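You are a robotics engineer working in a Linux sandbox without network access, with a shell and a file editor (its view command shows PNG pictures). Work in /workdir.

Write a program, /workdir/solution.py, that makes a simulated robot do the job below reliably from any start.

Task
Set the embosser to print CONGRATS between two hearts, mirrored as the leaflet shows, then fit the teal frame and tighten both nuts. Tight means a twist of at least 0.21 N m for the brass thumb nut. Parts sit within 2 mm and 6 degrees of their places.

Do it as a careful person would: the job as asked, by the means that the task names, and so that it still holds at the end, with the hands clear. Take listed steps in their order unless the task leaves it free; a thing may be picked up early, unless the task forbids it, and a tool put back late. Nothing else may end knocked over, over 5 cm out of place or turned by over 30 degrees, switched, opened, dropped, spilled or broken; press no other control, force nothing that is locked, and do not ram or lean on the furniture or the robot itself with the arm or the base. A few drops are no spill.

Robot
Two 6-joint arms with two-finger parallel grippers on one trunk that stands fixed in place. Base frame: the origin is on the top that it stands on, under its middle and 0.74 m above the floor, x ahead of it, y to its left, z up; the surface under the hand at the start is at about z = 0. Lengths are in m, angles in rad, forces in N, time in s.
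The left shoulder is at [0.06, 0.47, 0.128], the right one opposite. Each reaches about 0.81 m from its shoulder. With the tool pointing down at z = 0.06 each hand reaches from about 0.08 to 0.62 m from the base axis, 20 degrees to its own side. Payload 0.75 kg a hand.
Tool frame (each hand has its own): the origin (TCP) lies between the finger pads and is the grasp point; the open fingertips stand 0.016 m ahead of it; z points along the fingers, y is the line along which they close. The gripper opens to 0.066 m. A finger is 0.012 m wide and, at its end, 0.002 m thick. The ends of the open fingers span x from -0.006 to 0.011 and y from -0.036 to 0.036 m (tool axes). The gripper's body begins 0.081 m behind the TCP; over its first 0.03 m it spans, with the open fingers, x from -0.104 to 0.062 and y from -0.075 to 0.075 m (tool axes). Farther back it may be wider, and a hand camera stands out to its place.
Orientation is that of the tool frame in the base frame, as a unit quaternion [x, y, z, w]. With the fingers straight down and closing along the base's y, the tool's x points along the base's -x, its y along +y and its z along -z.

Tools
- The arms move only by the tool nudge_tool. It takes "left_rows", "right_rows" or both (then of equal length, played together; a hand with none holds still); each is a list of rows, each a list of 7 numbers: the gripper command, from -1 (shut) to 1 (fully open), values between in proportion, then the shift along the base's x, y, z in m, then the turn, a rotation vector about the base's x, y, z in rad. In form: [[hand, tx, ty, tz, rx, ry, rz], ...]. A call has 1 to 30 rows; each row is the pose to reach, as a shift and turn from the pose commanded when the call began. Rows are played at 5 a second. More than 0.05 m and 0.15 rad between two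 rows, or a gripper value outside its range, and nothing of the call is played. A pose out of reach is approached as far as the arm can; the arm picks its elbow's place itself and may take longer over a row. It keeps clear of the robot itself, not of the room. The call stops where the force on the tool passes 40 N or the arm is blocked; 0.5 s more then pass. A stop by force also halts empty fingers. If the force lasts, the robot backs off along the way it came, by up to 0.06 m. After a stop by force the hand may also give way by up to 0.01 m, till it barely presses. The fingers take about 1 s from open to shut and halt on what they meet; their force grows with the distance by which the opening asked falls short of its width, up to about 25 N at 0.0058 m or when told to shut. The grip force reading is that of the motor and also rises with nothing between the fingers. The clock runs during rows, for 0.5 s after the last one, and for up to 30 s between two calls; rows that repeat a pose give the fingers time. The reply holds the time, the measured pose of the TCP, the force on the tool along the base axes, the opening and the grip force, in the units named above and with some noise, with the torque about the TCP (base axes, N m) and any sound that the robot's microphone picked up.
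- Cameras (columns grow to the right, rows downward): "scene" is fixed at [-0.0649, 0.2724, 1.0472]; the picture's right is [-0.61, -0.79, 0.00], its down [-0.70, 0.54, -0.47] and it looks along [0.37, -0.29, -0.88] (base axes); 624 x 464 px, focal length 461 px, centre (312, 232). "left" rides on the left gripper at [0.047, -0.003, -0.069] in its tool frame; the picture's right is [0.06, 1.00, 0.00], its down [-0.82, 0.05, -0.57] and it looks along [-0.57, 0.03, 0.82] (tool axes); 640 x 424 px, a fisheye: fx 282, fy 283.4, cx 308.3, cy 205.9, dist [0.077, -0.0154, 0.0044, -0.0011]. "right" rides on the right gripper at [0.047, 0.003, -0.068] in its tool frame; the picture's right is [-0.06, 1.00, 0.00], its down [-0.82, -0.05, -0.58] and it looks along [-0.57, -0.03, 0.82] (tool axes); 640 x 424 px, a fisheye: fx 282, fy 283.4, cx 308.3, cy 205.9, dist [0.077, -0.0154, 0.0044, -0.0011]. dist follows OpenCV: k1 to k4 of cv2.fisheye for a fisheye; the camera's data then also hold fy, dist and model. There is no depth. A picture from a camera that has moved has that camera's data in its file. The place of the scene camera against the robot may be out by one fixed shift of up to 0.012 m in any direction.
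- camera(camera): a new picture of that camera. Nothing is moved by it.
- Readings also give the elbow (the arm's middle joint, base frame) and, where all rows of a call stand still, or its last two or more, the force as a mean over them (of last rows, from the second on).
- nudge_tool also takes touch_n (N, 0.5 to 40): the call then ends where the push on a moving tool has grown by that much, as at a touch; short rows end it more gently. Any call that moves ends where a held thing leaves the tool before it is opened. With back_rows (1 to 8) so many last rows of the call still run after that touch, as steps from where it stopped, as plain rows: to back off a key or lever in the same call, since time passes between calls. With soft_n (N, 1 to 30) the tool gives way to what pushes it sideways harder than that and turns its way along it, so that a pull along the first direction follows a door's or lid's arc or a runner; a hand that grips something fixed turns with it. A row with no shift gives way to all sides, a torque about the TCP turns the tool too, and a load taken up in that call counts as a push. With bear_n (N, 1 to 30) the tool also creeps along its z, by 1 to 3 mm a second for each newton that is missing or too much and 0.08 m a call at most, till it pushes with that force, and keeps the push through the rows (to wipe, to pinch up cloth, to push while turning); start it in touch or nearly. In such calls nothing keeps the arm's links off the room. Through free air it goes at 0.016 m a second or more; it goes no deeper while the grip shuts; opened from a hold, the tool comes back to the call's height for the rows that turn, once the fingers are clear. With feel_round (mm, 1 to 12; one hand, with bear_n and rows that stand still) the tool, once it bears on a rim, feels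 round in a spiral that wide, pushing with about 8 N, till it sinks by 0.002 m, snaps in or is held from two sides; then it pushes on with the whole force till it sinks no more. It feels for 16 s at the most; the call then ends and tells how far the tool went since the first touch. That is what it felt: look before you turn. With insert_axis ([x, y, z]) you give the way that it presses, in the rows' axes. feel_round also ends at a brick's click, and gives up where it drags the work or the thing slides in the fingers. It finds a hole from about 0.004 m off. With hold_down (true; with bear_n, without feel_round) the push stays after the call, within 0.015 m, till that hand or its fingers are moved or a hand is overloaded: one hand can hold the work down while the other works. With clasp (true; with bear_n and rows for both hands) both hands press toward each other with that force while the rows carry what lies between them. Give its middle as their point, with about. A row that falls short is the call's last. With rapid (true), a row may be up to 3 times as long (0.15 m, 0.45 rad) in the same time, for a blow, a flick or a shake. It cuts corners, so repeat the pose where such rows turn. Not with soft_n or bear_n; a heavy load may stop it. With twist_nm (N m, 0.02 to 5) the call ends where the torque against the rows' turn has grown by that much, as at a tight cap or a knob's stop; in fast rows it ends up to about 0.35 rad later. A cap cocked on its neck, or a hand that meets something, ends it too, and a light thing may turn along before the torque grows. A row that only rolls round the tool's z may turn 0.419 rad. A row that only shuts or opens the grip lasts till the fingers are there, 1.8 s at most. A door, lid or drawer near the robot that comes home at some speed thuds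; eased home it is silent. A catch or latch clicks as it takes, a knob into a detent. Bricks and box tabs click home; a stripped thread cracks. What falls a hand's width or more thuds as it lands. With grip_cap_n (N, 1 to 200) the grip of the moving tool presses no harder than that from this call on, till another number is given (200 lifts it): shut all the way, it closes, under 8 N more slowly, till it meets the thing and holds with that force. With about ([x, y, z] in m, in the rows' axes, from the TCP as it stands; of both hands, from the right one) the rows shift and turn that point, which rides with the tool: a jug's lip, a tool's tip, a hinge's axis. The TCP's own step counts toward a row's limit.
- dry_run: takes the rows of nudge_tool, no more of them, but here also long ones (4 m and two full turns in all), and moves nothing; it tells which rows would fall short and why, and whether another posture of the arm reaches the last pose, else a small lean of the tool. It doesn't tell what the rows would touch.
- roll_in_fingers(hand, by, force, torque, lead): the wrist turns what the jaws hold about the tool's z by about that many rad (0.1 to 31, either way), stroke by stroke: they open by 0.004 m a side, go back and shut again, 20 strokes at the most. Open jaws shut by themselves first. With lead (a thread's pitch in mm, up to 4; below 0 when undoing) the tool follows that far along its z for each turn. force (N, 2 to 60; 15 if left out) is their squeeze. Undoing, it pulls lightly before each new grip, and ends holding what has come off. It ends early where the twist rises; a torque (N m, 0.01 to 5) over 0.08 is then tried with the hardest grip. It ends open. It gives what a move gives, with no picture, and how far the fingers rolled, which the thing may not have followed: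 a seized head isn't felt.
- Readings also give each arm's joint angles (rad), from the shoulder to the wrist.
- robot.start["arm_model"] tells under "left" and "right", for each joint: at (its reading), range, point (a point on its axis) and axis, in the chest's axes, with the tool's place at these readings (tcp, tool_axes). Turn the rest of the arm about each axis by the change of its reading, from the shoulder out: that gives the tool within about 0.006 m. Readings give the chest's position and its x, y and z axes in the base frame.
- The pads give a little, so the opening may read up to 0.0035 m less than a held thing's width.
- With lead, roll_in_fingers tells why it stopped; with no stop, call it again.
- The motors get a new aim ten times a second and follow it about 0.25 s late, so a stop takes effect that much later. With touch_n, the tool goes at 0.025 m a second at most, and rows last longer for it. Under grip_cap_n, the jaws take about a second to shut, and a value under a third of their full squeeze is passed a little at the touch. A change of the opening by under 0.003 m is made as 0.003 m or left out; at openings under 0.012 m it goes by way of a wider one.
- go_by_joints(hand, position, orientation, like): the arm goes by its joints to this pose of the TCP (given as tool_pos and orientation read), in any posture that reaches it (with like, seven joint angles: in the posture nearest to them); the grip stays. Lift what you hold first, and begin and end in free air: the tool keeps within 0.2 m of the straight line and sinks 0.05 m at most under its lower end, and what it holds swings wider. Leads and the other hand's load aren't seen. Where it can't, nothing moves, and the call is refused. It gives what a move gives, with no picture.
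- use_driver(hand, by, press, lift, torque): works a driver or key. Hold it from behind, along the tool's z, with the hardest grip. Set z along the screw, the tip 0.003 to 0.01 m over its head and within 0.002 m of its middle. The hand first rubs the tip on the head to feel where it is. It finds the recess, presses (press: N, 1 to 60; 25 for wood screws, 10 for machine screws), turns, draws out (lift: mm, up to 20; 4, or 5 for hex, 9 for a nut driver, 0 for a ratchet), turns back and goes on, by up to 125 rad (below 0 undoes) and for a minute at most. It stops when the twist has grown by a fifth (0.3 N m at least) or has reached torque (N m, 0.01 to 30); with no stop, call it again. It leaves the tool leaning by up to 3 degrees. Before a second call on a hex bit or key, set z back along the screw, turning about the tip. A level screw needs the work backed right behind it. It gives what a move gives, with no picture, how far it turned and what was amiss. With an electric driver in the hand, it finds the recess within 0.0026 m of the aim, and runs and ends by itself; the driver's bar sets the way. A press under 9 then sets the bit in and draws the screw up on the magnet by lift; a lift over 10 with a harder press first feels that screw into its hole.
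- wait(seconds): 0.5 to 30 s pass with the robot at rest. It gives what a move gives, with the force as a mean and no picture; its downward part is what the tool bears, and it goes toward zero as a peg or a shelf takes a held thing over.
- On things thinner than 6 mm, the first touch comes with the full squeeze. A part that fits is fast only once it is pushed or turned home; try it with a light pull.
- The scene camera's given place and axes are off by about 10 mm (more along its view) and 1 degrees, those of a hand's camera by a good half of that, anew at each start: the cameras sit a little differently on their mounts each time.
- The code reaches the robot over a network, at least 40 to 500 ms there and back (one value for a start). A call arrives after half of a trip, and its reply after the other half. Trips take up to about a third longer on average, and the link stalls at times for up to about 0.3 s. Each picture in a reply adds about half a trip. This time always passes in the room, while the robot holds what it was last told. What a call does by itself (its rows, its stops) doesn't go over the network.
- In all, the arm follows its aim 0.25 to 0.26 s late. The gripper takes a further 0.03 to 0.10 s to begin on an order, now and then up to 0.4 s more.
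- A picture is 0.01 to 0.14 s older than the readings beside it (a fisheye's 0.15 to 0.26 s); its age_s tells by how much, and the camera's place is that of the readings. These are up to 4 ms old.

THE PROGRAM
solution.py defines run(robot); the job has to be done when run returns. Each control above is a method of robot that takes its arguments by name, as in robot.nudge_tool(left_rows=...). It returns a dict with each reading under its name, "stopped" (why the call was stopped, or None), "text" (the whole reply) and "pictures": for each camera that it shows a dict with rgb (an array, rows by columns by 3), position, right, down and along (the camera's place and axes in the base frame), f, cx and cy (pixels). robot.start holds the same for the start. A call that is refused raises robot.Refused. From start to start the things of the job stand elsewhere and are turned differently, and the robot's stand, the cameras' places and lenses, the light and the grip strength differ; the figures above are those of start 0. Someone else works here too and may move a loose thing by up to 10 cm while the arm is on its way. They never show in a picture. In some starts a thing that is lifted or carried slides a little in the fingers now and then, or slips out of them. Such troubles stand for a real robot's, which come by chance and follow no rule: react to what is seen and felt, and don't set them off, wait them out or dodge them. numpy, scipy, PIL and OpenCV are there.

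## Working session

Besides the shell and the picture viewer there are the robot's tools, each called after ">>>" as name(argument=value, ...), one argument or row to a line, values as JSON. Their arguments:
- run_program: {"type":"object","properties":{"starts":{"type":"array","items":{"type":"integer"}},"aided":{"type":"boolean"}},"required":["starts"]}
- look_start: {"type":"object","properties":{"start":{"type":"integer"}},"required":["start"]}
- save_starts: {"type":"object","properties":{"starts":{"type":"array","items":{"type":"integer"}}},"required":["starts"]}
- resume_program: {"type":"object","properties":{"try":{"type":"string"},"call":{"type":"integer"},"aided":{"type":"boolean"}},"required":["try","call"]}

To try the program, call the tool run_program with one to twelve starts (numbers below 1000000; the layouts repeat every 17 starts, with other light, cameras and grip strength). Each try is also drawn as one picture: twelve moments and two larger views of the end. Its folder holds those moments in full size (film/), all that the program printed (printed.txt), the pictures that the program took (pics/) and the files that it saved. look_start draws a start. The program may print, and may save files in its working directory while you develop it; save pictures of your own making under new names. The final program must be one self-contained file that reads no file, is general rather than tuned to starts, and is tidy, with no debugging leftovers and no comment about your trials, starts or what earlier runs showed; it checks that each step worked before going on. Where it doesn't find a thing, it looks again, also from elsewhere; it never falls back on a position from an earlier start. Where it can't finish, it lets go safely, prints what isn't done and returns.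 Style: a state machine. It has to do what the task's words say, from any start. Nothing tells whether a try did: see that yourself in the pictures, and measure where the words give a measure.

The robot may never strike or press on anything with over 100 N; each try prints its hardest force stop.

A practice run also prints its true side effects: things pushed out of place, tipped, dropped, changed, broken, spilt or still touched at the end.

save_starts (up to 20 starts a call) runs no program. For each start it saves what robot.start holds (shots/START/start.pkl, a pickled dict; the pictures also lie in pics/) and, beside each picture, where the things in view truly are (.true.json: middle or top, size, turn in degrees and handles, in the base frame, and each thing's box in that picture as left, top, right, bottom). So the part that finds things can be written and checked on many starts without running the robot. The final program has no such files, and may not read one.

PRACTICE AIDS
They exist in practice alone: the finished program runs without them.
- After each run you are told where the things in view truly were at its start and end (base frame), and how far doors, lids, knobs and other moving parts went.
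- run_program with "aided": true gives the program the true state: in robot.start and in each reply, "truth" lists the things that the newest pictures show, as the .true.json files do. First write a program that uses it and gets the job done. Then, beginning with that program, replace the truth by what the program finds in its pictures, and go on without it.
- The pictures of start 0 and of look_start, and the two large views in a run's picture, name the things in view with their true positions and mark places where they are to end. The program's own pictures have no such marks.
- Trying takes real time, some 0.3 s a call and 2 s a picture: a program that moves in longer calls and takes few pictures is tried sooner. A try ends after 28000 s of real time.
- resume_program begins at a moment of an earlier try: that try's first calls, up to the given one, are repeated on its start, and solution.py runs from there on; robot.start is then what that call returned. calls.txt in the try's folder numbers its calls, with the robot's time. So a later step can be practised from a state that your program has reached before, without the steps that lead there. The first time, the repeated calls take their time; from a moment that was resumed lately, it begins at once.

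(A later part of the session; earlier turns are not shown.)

```bash
cd /workdir && cat src/i_job.py
```

```text
# ---------------------------------------------------------------- the job

State = enum.Enum("State", "FIND_RAIL SURVEY CHOOSE SEARCH APPROACH GRASP RELAY CARRY SEAT RELEASE "
                           "VERIFY RUN_DOWN TIGHTEN CHECK RECOVER FINISH DONE")

OVERVIEWS = [(0.39, -0.17, 0.36), (0.33, -0.15, 0.3), (0.33, -0.3, 0.33), (0.3, -0.05, 0.33), (0.42, -0.22, 0.3)]
LOOKOUTS = {"right": [(0.3, -0.15), (0.18, -0.08), (0.07, -0.18), (0.11, -0.29), (0.22, -0.34), (0.3, -0.52),
                      (0.38, -0.4), (0.52, -0.48), (0.55, -0.39)],
            "left": [(0.36, -0.05), (0.48, 0.1), (0.35, 0.15), (0.22, 0.1), (0.1, 0.12)]}
IN_PLACE = spread(*mm(0.6, 0.6, 0.3), 0.005, 0.005, 0.03)
SEATING_TWIST = 0.1
HARDEST_TWIST, HARD_STROKES = 0.4, 7
PROVING_TWISTS = [0.28] * 2 + [0.26] * 3 + [0.24] * 4 + [0.22] * 6      # N m; 0.21 is tight
MOST_MISHAPS, MOST_LOOKS = 25, 50


class Job:
    """The state machine: each state is a method that gives the next state."""

    def __init__(self, robot):
        self.robot, self.scene = robot, Scene(robot)
        self.right, self.left = self.scene.arms
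        self.steps = list_steps()
        self.state = State.FIND_RAIL
        self.step = self.part = self.grip = self.origin = None
        self.arm = self.right
        self.lean = np.eye(4)               # of the tool on a nut that is at the end of its reach
        self.parked = set()
        self.surveyed = self.row_checked = False
        self.looks = 0                      # taken in the present search
        self.shunned = []                   # poses of the tool at which a grip has failed
        self.mishaps = 0
        self.trouble = None

    def run(self):
        while self.state is not State.DONE:
            try:
                self.state = getattr(self, self.state.name.lower())()
            except (Interrupted, self.robot.Refused, np.linalg.LinAlgError) as reason:
                print(f"{self.state.name}: {reason}")
                self.mishaps += 1
                self.state = State.RECOVER if self.mishaps < MOST_MISHAPS + 5 else State.DONE
        for step in self.steps:
            if not step.done:
                print(f"not done: {step.name}")
        print(self.trouble or "the job is done")

    def give_up(self, trouble):
        self.trouble = trouble
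        return State.FINISH

    # -- moving about

    def room(self, arm=None):
        return Room(self.scene, arm or self.arm)

    def holding(self):
        return self.part is not None and self.part.carrier is self.arm

    def travel(self, arm, q):
        if q is None:
            raise Interrupted(f"the {arm.side} arm cannot reach")
        self.parked.discard(arm)
        arm.follow(self.room(arm).route(q, arm.opening))

    def rise(self, arm, height=HOVER):
        arm.follow([list(np.linspace(arm.q, self.room(arm).lifted(arm.q, height), 4)[1:])], 0.06, touching=True)

    def park(self, arm):
        if arm not in self.parked:
            self.travel(arm, arm.solve(flat(0.3, arm.shoulder[1], 0, 0.27) @ DOWN))
            self.parked.add(arm)

    def take_turn(self, arm):
        """Gives the table to one arm."""
        self.park(self.left if arm is self.right else self.right)
        self.arm = arm

    def look_from_afar(self, arm, target, distance, yaws=(0,)):
        q = self.room(arm).vantage(np.array([*target[:2], 0]), distance, yaws)
        if q is None:
            return None
        self.travel(arm, q)
        view = self.scene.observe(arm)
        if self.scene.rail and not self.scene.leaflet:
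            self.scene.find_leaflet(view)
        return view

    # -- finding things

    def find_rail(self):
        """Finds the rail, the frame and the leaflet: at first, and again if one of them has been moved."""
        scene, found = self.scene, set()
        self.mishaps += 1
        if self.mishaps > MOST_MISHAPS:
            return self.give_up("the rail or the frame was lost from sight too often")
        if not self.holding():
            self.take_turn(self.right)
        for x, y, distance in OVERVIEWS:
            view = self.look_from_afar(self.arm, (x, y), distance)
            if view is None:
                continue
            if scene.frame and scene.frame.carrier or scene.frame in view.seen or scene.find_frame(view):
                found.add("frame")
            if scene.rail in view.seen or "frame" in found and scene.find_rail(view):
                found.add("rail")
            if len(found) == 2 and not scene.leaflet:
                scene.find_leaflet(view)
            if len(found) == 2 and scene.leaflet:
                return State.CHOOSE if self.surveyed else State.SURVEY
        return self.give_up("the rail, the frame or the leaflet was not found")

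    def survey(self):
        for arm in self.scene.arms:
            self.take_turn(arm)
            if arm is self.left:
                self.scene.doubt_heading(self.right)
            for target in LOOKOUTS[arm.side]:
                view = self.look_from_afar(arm, target, 0.27)
                if view:
                    self.scene.track(view, self.scene.leaflet)
                    self.scene.find_clutter(view)
        self.surveyed = True
        return State.CHOOSE

    def missing(self):
        """The kinds of the parts that are still to be fitted, and are not known to stand anywhere."""
        wanted = collections.Counter(step.kind for step in self.steps if not step.part and step.kind != "frame")
        return list(wanted - collections.Counter(part.kind for part in self.scene.loose()))

    def search(self):
        """Looks for missing parts from one more place; in time, from closer up and from other sides."""
        self.looks += 1
        if self.looks > MOST_LOOKS:
            return self.give_up("not found: " + ", ".join(map(name_of, self.missing())))
        if self.looks % 15 == 8 and self.missing() != ["nut"]:
            self.scene.doubt_readings([part for part in self.scene.loose() if part.kind != "nut"])
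        target = self.scene.likeliest_hiding_place()
        distance = 0.2 if self.looks < 20 else 0.16
        yaws = np.roll([0, -1.2, 1.2], self.looks // 6)
        for arm in (self.left, self.right) if target[1] > 0.03 else (self.right, self.left):
            if Room(self.scene, arm, alone=True).vantage(target * (1, 1, 0), distance, yaws) is not None:
                self.take_turn(arm)
                self.look_from_afar(arm, target, distance, yaws)
                break
        return State.CHOOSE

    # -- fetching

    def choose(self):
        scene = self.scene
        if self.holding():
            return State.CARRY if self.grip.direct else State.RELAY
        if scene.frame is None:
            return State.FIND_RAIL
        step = next((step for step in self.steps if not step.done), None)
        if step is None or step.kind == "frame" and not self.row_checked:
            return State.CHECK
        if step is not self.step:
            self.step, self.shunned = step, []
        if step.tries > 12:
            return self.give_up(f"{step.name} could not be fitted")
        if step.part:
            self.part = step.part
            return State.RUN_DOWN if step.verified else State.VERIFY
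        if self.missing():
            return State.SEARCH
        self.looks = 0
        parts = [scene.frame] if step.kind == "frame" else [part for part in scene.loose() if part.kind == step.kind]
        for part, home in itertools.product(parts, step.homes if step.may_be_home else ()):
            miss = np.abs(gap(scene.rail.pose() @ home, part.pose()))
            if np.all(miss < [3 * MM, 3 * MM, step.rest + 3 * MM, 0.1, 0.1, 0.27]):
                self.part, step.part, step.home = part, part, home
                step.may_be_home = step.screwed         # a nut on its thread must not be lifted off again
                part.put(self.place(step.rest / 2), IN_PLACE + spread(0, 0, step.rest / 2, 0, 0, 0), scene.rail)
                return State.VERIFY
        parts = [part for part in parts if part.kind == "nut" and is_fallen(part.pose())] or parts
        home = apply(scene.rail.pose(), step.homes[0][:3, 3])
        plans = [(plan_grip(scene, step, part.pose(), [part], shun=self.shunned), part) for part in parts]
        plans = [(grip.cost + 3 * np.linalg.norm(part.position() - home), grip, part) for grip, part in plans if grip]
        if not plans:
            print(f"the part for {step.name} cannot be gripped where it seems to be")
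            step.tries += 4
            for part in parts:
                scene.forget(part)
            return State.CHOOSE
        _, self.grip, self.part = min(plans, key=lambda plan: plan[0])
        return State.APPROACH

    def approach(self):
        """Hovers over the part, and makes sure that it is still there."""
        grip, part = self.grip, self.part
        self.take_turn(grip.arm)
        self.step.tries += 0.5
        self.shunned.append(grip.arm.tool_at(grip.q))
        expected = part.position()
        grip.arm.set_opening(grip.opening)
        self.travel(grip.arm, self.room().lifted(grip.q, HOVER))
        view = self.scene.observe(grip.arm)
        if part not in view.seen:
            self.scene.forget(part)
            return State.CHOOSE
        q = grip.arm.solve(part.pose() @ grip.hold, grip.q, roll_slack=0.13)
        if part.kind != self.step.kind or np.linalg.norm(part.position() - expected) > 0.015 or q is None or \
                np.abs(q - grip.q).max() > 0.15 or \
                Room(self.scene, grip.arm, [part]).clearance([grip.arm.tool_at(q)], grip.opening) < 0:
            self.shunned.pop()
            return State.CHOOSE
        grip.q = q
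        return State.GRASP

    def grasp(self):
        arm, part, step = self.arm, self.part, self.step
        step.tries += 0.5
        goal = arm.tool_at(self.grip.q)
        arm.follow([list(np.linspace(arm.q, self.room().lifted(self.grip.q, 0.02), 3)[1:]), [self.grip.q]], 0.05)
        if np.linalg.norm(gap(arm.pose(), goal)[:3]) > 1.2 * MM:
            arm.settle(goal, 1.2 * MM)
        arm.set_opening(0)
        if abs(arm.opening - JAWS.get(step.kind, TILE_JAWS).width + 1.5 * MM) > 3.5 * MM:
            raise Interrupted(f"the fingers did not close on the part for {step.name}")
        self.shunned.pop()
        self.origin, step.may_be_home = part.pose(), True
        # the pads centre the part between them and square it up
        local = inv(arm.pose()) @ part.pose()
        square = inv(self.grip.hold)
        pitch = rotvec(local[:3, :3] @ square[:3, :3].T)[1]
        local = pose(rot(Y_AXIS * pitch) @ square[:3, :3], local[:3, 3] * (1, 0, 1))
        sides = adjoint(inv(pose(local[:3, :3])))
        part.put(arm.pose() @ local, sides @ spread(*mm(1, 0.4, 1), 0.008, 0.015, 0.008) @ sides.T, arm)
        self.rise(arm)
        return State.CHOOSE

    def relay(self):
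        """Sets the part down where it can be gripped in the way that fitting it needs."""
        arm, part = self.arm, self.part
        self.grip.direct = False
        spot = plan_relay(self.scene, self.step, arm, part)
        if spot is None:
            return self.give_up(f"there is no free place to set down the part for {self.step.name}")
        self.bring_over(spot, 2 * HOVER)
        self.scene.observe(arm)
        if self.room().distances(apply(spot, [5 * MM * UP]))[0] < 0.025:
            self.step.tries += 0.5
            return State.RELAY
        self.set_down(spot)
        if is_fallen(self.origin):
            self.scene.forget(part)
        return State.CHOOSE

    def bring_over(self, spot, height=HOVER):
        q = self.arm.solve(spot @ inv(self.part.local), roll_slack=0.2)
        self.travel(self.arm, q if q is None else self.room().lifted(q, height))

    def set_down(self, spot):
        arm, part = self.arm, self.part
        arm.glide(shift(z=5 * MM) @ spot @ inv(part.local))
        if part.position()[2] > spot[2, 3] + 12 * MM:
            raise Interrupted("something is in the way")
        arm.glide(shift(z=-1 * MM) @ spot @ inv(part.local), 0.02, touching=True)
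        T = part.pose()
        arm.set_opening(JAWS.get(self.step.kind, TILE_JAWS).openings[1])
        part.put(flat(*T[:2, 3], yaw_of(T)), on_table(2 * MM, 0.05))
        self.rise(arm)

    # -- fitting

    def place(self, height):
        """The pose of the part at some height over its home."""
        return self.scene.rail.pose() @ shift(z=height) @ self.step.home

    def height(self):
        """How high the part's highest key point is over its home."""
        points = np.c_[self.step.key_points, np.zeros(len(self.step.key_points))]
        return apply(inv(self.place(0)) @ self.part.pose(), points)[:, 2].max()

    def carry(self):
        arm, part, step, scene = self.arm, self.part, self.step, self.scene
        finish = best_home(scene, step, arm, inv(part.local))
        if finish is None:
            return State.RELAY
        step.home = finish[1]
        self.bring_over(self.place(step.mouth + 4 * MM), 0.026)
        step.tries += 0.5
        return self.hindrance() or State.SEAT

    def sees_rail(self, view):
        return any(self.scene.rail in (thing, thing.carrier) for thing in view.seen)

    def hindrance(self):
        """Measures the held part and the rail; gives the state that has to come first if either is amiss."""
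        view = self.scene.observe(self.arm)
        if not self.sees_rail(view):
            return State.FIND_RAIL
        swivelled = tilt_of(self.grip.hold @ self.part.local) > 0.15
        if swivelled or self.part not in view.seen and self.step.tries < 6:
            return State.RELAY
        return None

    def line_up(self, offset):
        """Trims the wrist until the shoulder alone would take the part into the mouth."""
        arm, step = self.arm, self.step
        for slack in np.linspace(1, 1.5, 12) * step.slack:
            goal = self.place(step.mouth) @ shift(*offset)
            if step.kind == "nut":
                goal[:3, :3] = self.part.pose()[:3, :3]
            turns, (x, y, _, yaw) = arm.fine_step(self.part.pose(), goal)
            points = step.key_points @ goal[:2, :2].T
            misses = ((x, y) + yaw * points[:, ::-1] * (-1, 1)) @ goal[:2, :2]
            if np.abs(misses).max() < slack:
                return True
            if np.abs(turns[arm.WRIST]).max() > 0.03:
                return False
            arm.turn_joints(turns, arm.WRIST)
        return False

    def sink_to(self, height):
        """Moves the part up or down by the shoulder alone, which keeps it in line."""
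        arm = self.arm
        lever = (adjoint(shift(*-self.part.position())) @ arm.chain(arm.q)[1])[2, 1]
        arm.turn_joints(np.eye(6)[1] * (height - self.height()) / lever, arm.SHOULDER)

    def seat(self):
        arm, part, step, scene = self.arm, self.part, self.step, self.scene
        for attempt in range(10):
            arm.glide(self.place(step.mouth + 4 * MM) @ inv(part.local), 0.04)
            if state := self.hindrance():
                self.rise(arm)
                return state
            offset = rot(UP * 2.4 * attempt)[:2, 0] * 0.25 * MM * max(attempt - 1, 0) ** 0.7       # on a spiral
            if self.height() < step.mouth + 1 * MM or not self.line_up(offset):
                continue
            for beyond in (1.3 * MM, 2.8 * MM):
                self.sink_to(step.mouth - step.catch - beyond)
                if step.kind in ("frame", "nut"):
                    scene.observe(arm)
                if self.height() < step.mouth - step.catch:
                    return State.RELEASE
            scene.rail.doubt(on_table(0.5 * MM, 0.004))
            self.sink_to(step.mouth + 4 * MM)
        self.rise(arm)
        return State.RELAY

    def release(self):
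        """Lowers the engaged part all the way, and lets go."""
        arm, part, step, scene = self.arm, self.part, self.step, self.scene
        if self.height() > step.rest + 8 * MM:
            arm.glide(self.place(step.rest + 1 * MM) @ inv(part.local), 0.015, touching=True)
        self.sink_to(step.rest)
        arm.set_opening(JAWS.get(step.kind, TILE_JAWS).openings[1])
        scene.rail.doubt(on_table(0.5 * MM, 0.004))
        part.put(self.place(step.rest), IN_PLACE, scene.rail)
        step.part = part
        self.rise(arm)
        return State.VERIFY

    def sight(self, part):
        """Whether a part on the rail shows: from here, or else from two other places."""
        for yaws in (None, (0, 0.6, -0.6), (1.2, -1.2, 0.6)):
            view = self.look_from_afar(self.arm, part.position(), 0.15, yaws) if yaws else self.scene.observe(self.arm)
            if view and part is not self.scene.frame and not (part in view.seen and view.attempts[part].share > 0.8):
                self.scene.track(view, part, 0.0, [(np.eye(4), anyhow(2 * MM, 0.08))])
            if view and part in view.seen:
                return True
        return False

    def verify(self):
        """Looks whether the part is home (a nut: on its stud), and if so counts it as fitted."""
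        part, step, scene = self.part, self.step, self.scene
        sighted = self.sight(part)
        if not sighted and not self.sees_rail(scene.observe(self.arm)):
            return State.FIND_RAIL
        if not sighted or not step.is_home(part, step.rest):
            self.take_back(step)
            return State.CHOOSE
        step.verified, step.done = True, step.kind != "nut"
        if part is scene.frame:
            scene.pin_frame(step.home)
        return State.CHOOSE

    def take_back(self, step):
        """The step's part is not in its place."""
        self.scene.forget(step.part)
        step.part, step.verified, step.done = None, False, False
        step.tries += 0.5

    # -- tightening

    def see_nut(self):
        """Measures the nut on its stud, and the rail, which a stroke may have nudged."""
        self.scene.rail.doubt(on_table(0.5 * MM, 0.003))
        self.part.doubt(spread(0, 0, 0.7 * MM, 0, 0, 0))
        if self.part not in self.scene.observe(self.arm).seen:
            self.step.verified = False
            raise Interrupted("the nut does not show on its stud")

    def centre_on_nut(self, offset=0.0):
        """Brings the fingers round the nut; tells whether they are well placed."""
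        arm = self.arm
        for attempt in range(5):
            goal = on_nut(self.part, self.lean, yaw_of(arm.pose() @ DOWN)) @ shift(-offset)
            miss = np.max(np.abs(gap(arm.pose(), goal))[:5] / [1.2 * MM, 1.2 * MM, 1.3 * MM, 0.035, 0.035])
            if miss < 1 + 0.15 * attempt or attempt == 4:
                return miss < 2
            arm.glide(goal)
            arm.relax()

    def stroke(self, turn, pace, squeeze, twist):
        """Grips the nut, turns it, lets go and turns back; tells whether the nut resisted with that twist."""
        arm, start = self.arm, self.arm.q
        resisted = arm.screw(turn, pace, THREAD_PITCH, squeeze, twist)
        if abs(arm.opening - JAWS["nut"].width) > 6 * MM:
            raise Interrupted("the nut is not between the fingers")
        if not resisted:
            self.part.local = self.part.local @ shift(z=-np.clip(self.height(), 0, turn / (2 * math.pi) * THREAD_PITCH))
        arm.set_opening(TURNING_OPENING)
        arm.roll((start - arm.q) @ arm.roll_way)
        self.see_nut()
        return resisted

    def run_down(self):
        """Spins the nut down its stud, stroke by stroke, until it meets the frame."""
        part, step = self.part, self.step
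        step.tries += 1
        for angle, arm in itertools.product(range(11), sorted(self.scene.arms, key=lambda arm: arm is not self.arm)):
            self.lean = leaning(part.position() - arm.shoulder, angle * DEG)
            if plan := plan_strokes(self.scene, arm, part, self.lean):
                break
        else:
            return self.give_up(f"there is no room to turn {step.name}")
        start, span = plan
        self.take_turn(arm)
        arm.set_opening(TURNING_OPENING)
        self.travel(arm, self.room().lifted(start, 0.025))
        self.see_nut()
        step.may_be_home = step.screwed = True
        resisted = False
        for _ in range(math.ceil(1.7 * step.rest / THREAD_PITCH * 2 * math.pi / span)):
            self.centre_on_nut()
            if self.height() > 1.2 * THREAD_PITCH and not resisted:
                resisted = self.stroke(span, 0.4, 10, SEATING_TWIST)
            elif resisted := self.stroke(min(span, 2.2), 0.1, FULL_SQUEEZE, SEATING_TWIST):
                return State.TIGHTEN
        self.rise(arm)
        return State.CHOOSE

    def tighten(self):
        """Twists as hard as the pads hold, in short strokes, until the wrist has felt well over the twist asked for."""
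        for count, twist in enumerate([HARDEST_TWIST] * HARD_STROKES + PROVING_TWISTS):
            centred = self.centre_on_nut(2 * MM)
            resisted = self.stroke(0.6, 0.03, FULL_SQUEEZE, twist)
            if resisted and centred and count >= HARD_STROKES and self.height() < 2 * MM:
                print(f"{self.step.name} holds a twist of {twist} N m")
                self.step.done = True
                break
        self.step.tries += 2
        self.rise(self.arm)
        return State.CHOOSE

    def check(self):
        """Looks along the rail, before the frame covers the tiles and at the end."""
        scene, placed, seen = self.scene, [step for step in self.steps if step.done], set()
        self.take_turn(self.right)
        for x in (0.06, -0.06):
            view = self.look_from_afar(self.arm, apply(scene.rail.pose(), x * X_AXIS), 0.16)
            if view and scene.rail not in view.seen:
                return State.FIND_RAIL
            seen |= view.seen if view else set()
        amiss = [step for step in placed
                 if not ((step.part in seen or self.sight(step.part)) and step.is_home(step.part))]
        if len(placed) == len(self.steps):
            names = ", ".join(step.name for step in amiss)
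            return self.give_up(f"not seen in its place at the end: {names}") if amiss else State.FINISH
        for step in amiss:
            self.take_back(step)
        self.row_checked = not amiss
        return State.CHOOSE

    # -- when things go wrong

    def recover(self):
        """After a stop: notes whether the part is still in the fingers, gets the hand into free air, and looks."""
        arm, part = self.arm, self.part
        if self.mishaps > MOST_MISHAPS:
            self.trouble = self.trouble or "too many moves were stopped"
        if self.holding():
            arm.set_opening(0)
            if arm.opening < JAWS.get(part.kind, TILE_JAWS).width - 6 * MM:
                self.scene.forget(part)
        if not self.holding():
            arm.set_opening(max(arm.opening, self.grip.opening if self.grip else FULL_OPENING))
        if arm.pose()[2, 3] < 0.09:
            self.rise(arm)
        if self.trouble:
            return State.FINISH
        if not self.surveyed:
            return State.FIND_RAIL
        if self.step:
            self.step.tries += 0.5
        self.scene.observe(arm)
        return State.CHOOSE

    def finish(self):
        """Puts down what a hand still holds, where it came from or else at a free place, and takes the hands away."""
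        if self.holding():
            spot, self.origin = self.origin, None
            if spot is None:
                spot = plan_relay(self.scene, self.step, self.arm, self.part)
            if spot is not None:
                self.bring_over(spot)
                self.set_down(spot)
        for arm in self.scene.arms:
            self.park(arm)
        return State.DONE
```

```bash
cd /workdir && cat src/g_plan.py src/h_steps.py; sed -n '/^def leaflet_outline/,/^def /p' src/c_parts.py; sed -n 1,25p src/a_math.py
```

```text
# ---------------------------------------------------------------- keeping clear

PAGE = pose(rot(X_AXIS * (math.pi / 2 - PAGE_LEAN + 0.05)))
SOLID = {
    "rail": [(np.eye(4), mm(-162, -28, 0), mm(162, 28, 20))] +
            [(np.eye(4), mm(x - 4, -4, 0), mm(x + 4, 4, 42)) for x in (-143, 143)],
    "frame": [(np.eye(4), mm(-160, -22, 0), mm(160, 22, 10))],
    "nut": [(flat(0, 0, turn), mm(-13, -8, 0), mm(13, 8, 18)) for turn in np.arange(4) * math.pi / 4],
    # with the leaflet go the wall behind it and the leaflets of the next workplaces
    "leaflet": [(PAGE, mm(a, -30, -150), mm(b, 315, 0)) for a, b in ((-213, 213), (420, 950), (-950, -420))] +
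               [(np.eye(4), mm(-1200, 185, 0), mm(1200, 500, 900))],
}
TILE_SOLID = [(np.eye(4), mm(-8.8, -9.5, 0), mm(8.8, 9.5, 26)), (np.eye(4), *TILE_BOXES[1])]
HAND_SOLID = [(np.eye(4), mm(-104, -75, -260), mm(62, 75, -81)), (np.eye(4), mm(-25, -60, -81), mm(62, 60, -40)),
              (np.eye(4), mm(-21, -45, -40), mm(19, 45, 16))]


def hand_points(opening):
    """Points on the skin of the fingers, the camera and the gripper's body, in the tool frame."""
    points = [np.linspace(hull, np.roll(hull, 1, 0), 7).reshape(-1, 3) for hull in finger_hulls(opening)]
    for xs, ys, zs in (((35, 62), (-15, 15), (-55,)), ((-35, 0, 35), range(-75, 76, 25), (-81, -115)),
                       ((-104, -70, 62), (-35, 0, 35), (-81, -115)), ((-50, 50), (-50, 50), (-160, -210))):
        points.append(mm(*itertools.product(xs, ys, zs)))
    return np.vstack(points)


def leaning(towards, angle):
    """The turn that leans a downward tool so that it points that far towards a level direction."""
    return pose(rot(np.cross(unit([*towards[:2], 0]), UP) * angle))


class Room:
    """The boxes that a hand, and what it holds, has to keep clear of. Alone: the other hand will be out of the way."""

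    def __init__(self, scene, arm, but=(), alone=False):
        boxes = [(np.eye(4), mm(-48, -48, 0), mm(48, 48, 95)), (np.eye(4), mm(-45, -30, 0), mm(25, 45, 600))]
        for other in scene.arms:
            for turn in (0, math.pi / 4):
                base = flat(*other.shoulder[:2], turn)
                boxes += [(base, mm(-95, -40, 0), mm(95, 40, 20)), (base, mm(-40, -95, 0), mm(40, 95, 20)),
                          (base, mm(-45, -45, 0), mm(45, 45, 200))]
            if other is not arm and not alone:
                boxes += moved_boxes(HAND_SOLID, other.pose())
        held = [thing for thing in scene.things() if thing.carrier is arm]
        for thing in scene.things():
            if thing not in held and thing not in but:
                boxes += moved_boxes(SOLID.get(thing.kind, TILE_SOLID), thing.pose())
        boxes += scene.clutter
        self.arm = arm
        self.back = np.array([inv(B) for B, _, _ in boxes])
        self.middle = np.array([(lo + hi) / 2 for _, lo, hi in boxes])
        self.half = np.array([(hi - lo) / 2 for _, lo, hi in boxes])
        self.load = np.zeros((0, 3))
        for thing in held:
            for box in moved_boxes(SOLID.get(thing.kind, TILE_SOLID), thing.local):
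                ends = corners(box)
                self.load = np.vstack([self.load, *np.linspace(ends[:4], ends[4:], 40 if thing is scene.frame else 2)])

    def distances(self, points):
        local = np.einsum("bij,nj->bni", self.back[:, :3, :3], points) + self.back[:, None, :3, 3]
        beyond = np.abs(local - self.middle[:, None]) - self.half[:, None]
        return (np.linalg.norm(np.maximum(beyond, 0), axis=2) + np.minimum(beyond.max(2), 0)).min(0)

    def clearance(self, poses, opening, floor=-0.02):
        """The least distance of the hand and its load from the boxes, and from a level floor."""
        skin = np.vstack([hand_points(opening), self.load])
        return min(min(self.distances(points).min(), points[:, 2].min() - floor)
                   for points in (apply(T, skin) for T in poses))

    def lifted(self, q, rise, pull=0.0):
        """The joints with the tool raised, and drawn towards the shoulder. A tightly folded arm
        lifts away from the shoulder; at full stretch the shoulder alone lifts."""
        T = self.arm.tool_at(q)
        way = (T[:3, 3] - self.arm.shoulder) * (1, 1, 0)
        pull = min(pull, max(np.linalg.norm(way) - 0.22, 0))
        for push in rise * np.array([0, 0.35, 0.7]):
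            raised = self.arm.solve(shift(*(rise * UP + (push - pull) * unit(way))) @ T, q, 0.2)
            if raised is not None and fold_margin(raised) > SAFE_FOLD:
                break
        if raised is None:
            turn = np.array([0, rise / np.linalg.norm(way), 0, 0, 0, 0])
            raised = max(q + turn, q - turn, key=lambda joints: self.arm.tool_at(joints)[2, 3])
        return raised

    def route(self, goal, opening):
        """Legs from where the arm is to the goal: the lowest way that stays well clear."""
        arm, best = self.arm, None
        ends = [arm.tool_at(q) for q in (arm.q, goal)]

        def least_room(path):
            around = self.clearance([arm.tool_at(q) for q in path], opening, LETTER_TOP)
            return min(around, min(map(fold_margin, path)) / 8)

        enough = min(0.012, least_room([arm.q, goal]) - 0.001)
        lowest = min(T[2, 3] for T in ends)
        for level, pull in itertools.product(lowest + np.array([0, 0.02, 0.045, 0.08, 0.13, 0.2]), (0, 0.07, 0.15)):
            up, over = [self.lifted(q, max(level - T[2, 3], 0), pull) for q, T in zip((arm.q, goal), ends)]
            stations = [arm.q, up, over, goal]
            clearance = least_room([q for a, b in zip(stations, stations[1:])
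                                    for q in np.linspace(a, b, 2 + int(np.abs(b - a) @ [25, 25, 20, 10, 10, 5]))[1:]])
            if best is None or clearance > best[0] + 0.002:
                best = clearance, stations
            if clearance >= enough:
                break
        stations = best[1]
        return [list(np.linspace(a, b, 5)[1:]) for a, b in zip(stations, stations[1:]) if np.abs(b - a).max() > 1e-4]

    def vantage(self, target, distance, yaws):
        """Joints at which the camera sees the target above the fingertips, as nearly from above as can be."""
        arm = self.arm
        sight = unit([-math.sin(12 * DEG), 0, math.cos(12 * DEG)])
        for farther, lean, yaw in itertools.product((1, 1.2, 1.45), np.arange(0, 41, 10) * DEG, yaws):
            T = leaning(target - arm.shoulder, lean) @ flat(0, 0, yaw) @ DOWN @ pose(rot(Y_AXIS * 8 * DEG))
            T[:3, 3] = target - T[:3, :3] @ (arm.camera.local[:3, 3] + sight * distance * farther)
            q = arm.solve(T)
            if q is not None and np.linalg.norm((T[:3, 3] - arm.shoulder)[:2]) > 0.16 and \
                    fold_margin(q) > SAFE_FOLD and self.clearance([T], FULL_OPENING) > 0.025:
                return q
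        return None


# ---------------------------------------------------------------- the steps, and how to grip for them

HOVER = 45 * MM
TURNING_OPENING = 38 * MM
THREAD_PITCH = 1 * MM


class Step:
    """One part to be fitted.

    homes: the poses on the rail that count; mouth: how far above its home it begins to engage;
    key points: those that have to be within the slack of their places by then;
    catch: how far into the mouth it is surely engaged; rest: the height to which it then slides by itself.
    """

    def __init__(self, name, kind, homes, mouth, key_points, slack, catch=2.2 * MM, rest=0.0):
        self.name, self.kind, self.homes = name, kind, homes
        self.mouth, self.key_points, self.slack = mouth, np.array(key_points), slack
        self.catch, self.rest = catch, rest
        self.home = self.part = None
        self.may_be_home = self.verified = self.screwed = self.done = False
        self.tries = 0

    def is_home(self, part, raised=0.0):
        """Whether a part that rides on the rail is in its place, or at most so much above it."""
        off = inv(self.home) @ part.local
        heights = apply(off, np.c_[self.key_points, np.zeros(len(self.key_points))])[:, 2]
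        square = self.kind == "nut" or abs(yaw_of(off)) < 6 * DEG
        return square and np.linalg.norm(off[:2, 3]) < 2.3 * MM and heights.max() < 1.25 * raised + 2.2 * MM


def name_of(kind):
    return "heart" if kind == "♥" else kind


def list_steps():
    half_turns = [np.eye(4), flat(0, 0, math.pi)]
    steps = [Step(f"tile {index + 1} ({name_of(letter)})", letter,
                  [pocket(index) @ turn for turn in half_turns[:1 + (letter in SAME_UPSIDE_DOWN)]],
                  RAIL_TOP - POCKET_FLOOR, mm(*itertools.product((-9, 9), (-14, 14))), 0.5 * MM)
             for index, letter in enumerate(WORD)]
    steps.append(Step("the frame", "frame", [shift(z=RAIL_TOP) @ turn for turn in half_turns],
                      STUD_TOP - RAIL_TOP, mm((-143, 0), (143, 0)), 0.55 * MM))
    for side, x in (("right", STUD_X), ("left", -STUD_X)):
        steps.append(Step(f"the {side} nut", "nut",
                          [flat(x, 0, turn, RAIL_TOP + FRAME_HEIGHT) for turn in np.arange(12) * 30 * DEG],
                          STUD_TOP - RAIL_TOP - FRAME_HEIGHT, mm((0, 0)), 0.5 * MM, 3 * MM, NUT_REST))
    return steps


class Jaws:
    """How a kind of part is gripped: its width, the openings to come with, where the pads go, from which sides,
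    and how far the tool may lean if the part is to be fitted with that grip."""

    def __init__(self, width, openings, height, offset, turns, fitting_lean=0):
        self.width, self.openings = width * MM, mm(*openings)
        self.height, self.offset = height * MM, offset * MM
        self.turns, self.fitting_lean = np.array(turns) * DEG, fitting_lean * DEG

    def hold(self, turn, height, lean):
        """The pose of the tool with the pads at this height, leaning about the line that the fingers close on."""
        return flat(0, 0, turn, height) @ pose(rot(Y_AXIS * lean)) @ shift(self.offset, 0, 12 * MM) @ DOWN

    def holds(self, leans):
        """The poses of the tool in the axes of a part that stands, each with a cost and whether it may fit the part."""
        for lean, turn in itertools.product(np.array(leans) * DEG, self.turns):
            yield self.hold(turn, self.height + abs(lean) * 6 * MM, lean), 8 * abs(lean), abs(lean) <= self.fitting_lean

    def righting_holds(self, T):
        """The like for a nut that has fallen over: the holds in which it can be laid down more nearly upright."""
        tilt, heading = tilt_of(T), math.atan2(T[1, 2], T[0, 2])
        middle = inv(T) @ shift(*apply(T, 10.5 * MM * UP))
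        for lean in np.array([12, 0, 23, -12, 34, -23]) * DEG:
            for turn in self.turns if tilt > 170 * DEG else (0, math.pi):
                hold = middle @ self.hold(heading + turn, 0, lean)
                left = tilt_of(laying(hold))
                if left < tilt - 20 * DEG:
                    yield hold, 3 * abs(lean) + 5 * left, False


def laying(hold):
    """The most upright pose in which a nut that is held so can be let go on the table, with the hand clear of it.
    From 12 degrees off, the nut falls into its rest by itself."""
    poses = [lying(hold[:3, 1] * tilt * DEG) for tilt in (0, 12, -12, 46, -46, 90, -90, 102, -102, 180)]
    return next((T for T in poses if (T @ hold)[2, 2] < 0 and -0.72 < (T @ hold)[2, 0] < 0.68), poses[-1])


TILE_JAWS = Jaws(18.5, (38, 32, 27), 15, 2.5, (0, 90, 180, 270))
JAWS = {"frame": Jaws(44, (58, 52), 6.5, 2.5, (0, 180)), "nut": Jaws(28, (46, 40, 35), 7, 4, range(0, 360, 20), 15)}


class Grip:
    def __init__(self, arm, q, hold, opening, direct, cost):
        self.arm, self.q, self.hold, self.opening, self.direct, self.cost = arm, q, hold, opening, direct, cost


def strain(q):
    """A cost for a nearly straight elbow, a tightly folded one, and a wrist that is rolled nearly to its stop."""
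    return 12 * max(0.85 - q[2], 0) + 60 * max(SAFE_FOLD - fold_margin(q), 0) + 3 * max(abs(q[5]) - 2.8, 0)


def best_home(scene, step, arm, hold):
    """The cost of fitting a part that is held so, and the home to take it to; None if the arm cannot.
    The camera should look along the rail: over its empty pockets, or from its end."""
    options = []
    for home in step.homes:
        q = arm.solve(scene.rail.pose() @ shift(z=step.mouth + 4 * MM) @ home @ hold)
        heading = yaw_of(home @ hold @ DOWN)
        if q is not None and (step.kind == "nut" or abs(math.sin(heading)) < 0.3):
            wanted = math.pi if step.kind == "nut" and home[0, 3] > 0 else 0
            options.append((strain(q) + abs(wrap(heading - wanted)), home))
    return min(options, key=lambda option: option[0], default=None)


def plan_grip(scene, step, T, but, leans=(0, 12, -12, 23, -23, 34, -34, 42, -42), shun=()):
    """The best grip on a part that stands at T. A direct one takes it home; any other takes it to a better place."""
    jaws, best = JAWS.get(step.kind, TILE_JAWS), None
    for arm in scene.arms:
        room = Room(scene, arm, but, alone=True)
        for hold, effort, may_finish in jaws.righting_holds(T) if is_fallen(T) else jaws.holds(leans):
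            if best and best.cost < effort + (0 if may_finish else 12):
                continue
            q = arm.solve(T @ hold, roll_slack=0.13)
            if q is None:
                continue
            finish = best_home(scene, step, arm, hold) if may_finish else None
            cost = strain(q) + effort + (finish[0] if finish else 12)
            cost += 0.15 * abs(q[5] - arm.q[5]) + sum(
                15 for tool in shun if np.linalg.norm(gap(tool, arm.tool_at(q)) * [1, 1, 1, 0.02, 0.02, 0.02]) < 0.008)
            if best and cost > best.cost:
                continue
            descent = np.linspace(room.lifted(q, HOVER), q, 4)
            if not arm.can_pass(descent):
                continue
            for rank, opening in enumerate(jaws.openings):
                clearance = room.clearance([arm.tool_at(joints) for joints in descent], opening)
                total = cost + 0.6 * rank + 0.5 * max(7 - clearance / MM, 0) + 4 * max(2.5 - clearance / MM, 0)
                if clearance > 0 and (best is None or total < best.cost):
                    best = Grip(arm, q, hold, opening, finish is not None, total)
    return best


def plan_relay(scene, step, arm, part):
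    """A free place on the table where the arm can set the part down, and from which a direct grip takes it home
    (a fallen nut: from which it can be righted further)."""
    room, hold = Room(scene, arm, [part]), inv(part.local)
    rest = laying(hold) if part.kind == "nut" else np.eye(4)
    opening = JAWS.get(step.kind, TILE_JAWS).openings[1]
    spots = np.array([(x, y, 0.005) for x in np.arange(0.14, 0.5, 0.015) for y in np.arange(-0.35, 0.12, 0.015)])
    spots = spots[np.linalg.norm((spots - arm.shoulder)[:, :2], axis=1) < 0.66]
    costs = np.linalg.norm(spots - part.position(), axis=1) + 10 * np.maximum(0.05 - room.distances(spots), 0)
    for other in scene.arms:
        costs += 4 * np.maximum(np.linalg.norm((spots - other.shoulder)[:, :2], axis=1) - 0.55, 0)
    found = []
    for spot in spots[np.argsort(costs)[:240:3]]:
        for turn in np.array([0, 45, -45, 90, -90, 135, -135, 180]) * DEG:
            T = flat(*spot[:2], yaw_of(part.pose() @ inv(rest)) + turn) @ rest
            q = arm.solve(T @ hold)
            if q is None or strain(q) > 2 or room.clearance([T @ hold, shift(z=HOVER) @ T @ hold], opening) < 8 * MM:
                continue
            grip = plan_grip(scene, step, T, [part], leans=(0, 12, -12))
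            if grip and (grip.direct or is_fallen(T)):
                found.append((grip.cost + strain(q) + 0.2 * abs(turn), T))
                if found[-1][0] < 2 or len(found) > 12:
                    return min(found, key=lambda entry: entry[0])[1]
    return min(found, key=lambda entry: entry[0])[1] if found else None


def on_nut(nut, lean, heading=0.0):
    """The pose of the tool that turns a nut: on its axis, with the fingertips just under its knurl."""
    return shift(*nut.position() + 12 * MM * UP) @ lean @ flat(0, 0, heading, 8.3 * MM) @ DOWN


def plan_strokes(scene, arm, nut, lean):
    """The joints at which the strokes on a nut begin, and how far each may turn; None if the arm cannot.
    The camera should begin by looking along the rail."""
    room, q = Room(scene, arm, [nut, scene.frame], alone=True), arm.solve(on_nut(nut, lean), roll_slack=1)
    if q is None or q[2] < 0.6:
        return None
    rolls = np.arange(-2.9, 2.95, 0.1)
    starts = [np.r_[q[:5], roll * arm.roll_way[5]] for roll in rolls]
    tools = [arm.tool_at(joints) for joints in starts]
    clear = [room.clearance([T, shift(z=0.02) @ T], TURNING_OPENING) > 4 * MM for T in tools]
    outward = unit(nut.position() - scene.rail.position())
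    for count in (30, 20, 12, 6):
        options = [first for first in range(len(rolls) - count) if all(clear[first:first + count + 1])]
        if options:
            return starts[max(options, key=lambda first: tools[first][:3, 0] @ outward)], count * 0.1
    return None
def leaflet_outline():
    page = pose(rot(X_AXIS * (math.pi / 2 - PAGE_LEAN)))
    sheet = Outline([(mm(-213, 0, -2), mm(213, 320, 0))])
    sheet.line(mm(-213, 2, 0), mm(213, 2, 0), 8 * MM, Y_AXIS)
    for s in (-1, 1):
        sheet.line(mm(s * 213, 2, 0), mm(s * 213, 200, 0), 8 * MM, -s * X_AXIS)
    return Outline().joined(sheet, page)


def finger_outline(opening):
"""Sets the embosser to print CONGRATS between two hearts, fits its frame and tightens both nuts.

The hand cameras find the parts by fitting their outlines to the pictures. One Kalman filter keeps the poses of the
parts together with the errors of the arms and of the camera mounts. The state machine in Job takes one part at a time:

    FIND_RAIL > SURVEY > CHOOSE > APPROACH > GRASP > CARRY > SEAT > RELEASE > VERIFY    each tile, the frame, each nut
                                > RUN_DOWN > TIGHTEN                                    each nut, once it is on its stud
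                                > CHECK                                                 before the frame, and at the end

SEARCH looks for a part that is missing, RELAY sets a part down for a better grip, RECOVER follows a move that
was stopped, and FINISH takes the hands away.
"""

import collections
import enum
import itertools
import math
import re

import cv2
import numpy as np
from scipy.spatial.transform import Rotation

MM = 0.001
DEG = math.pi / 180
```

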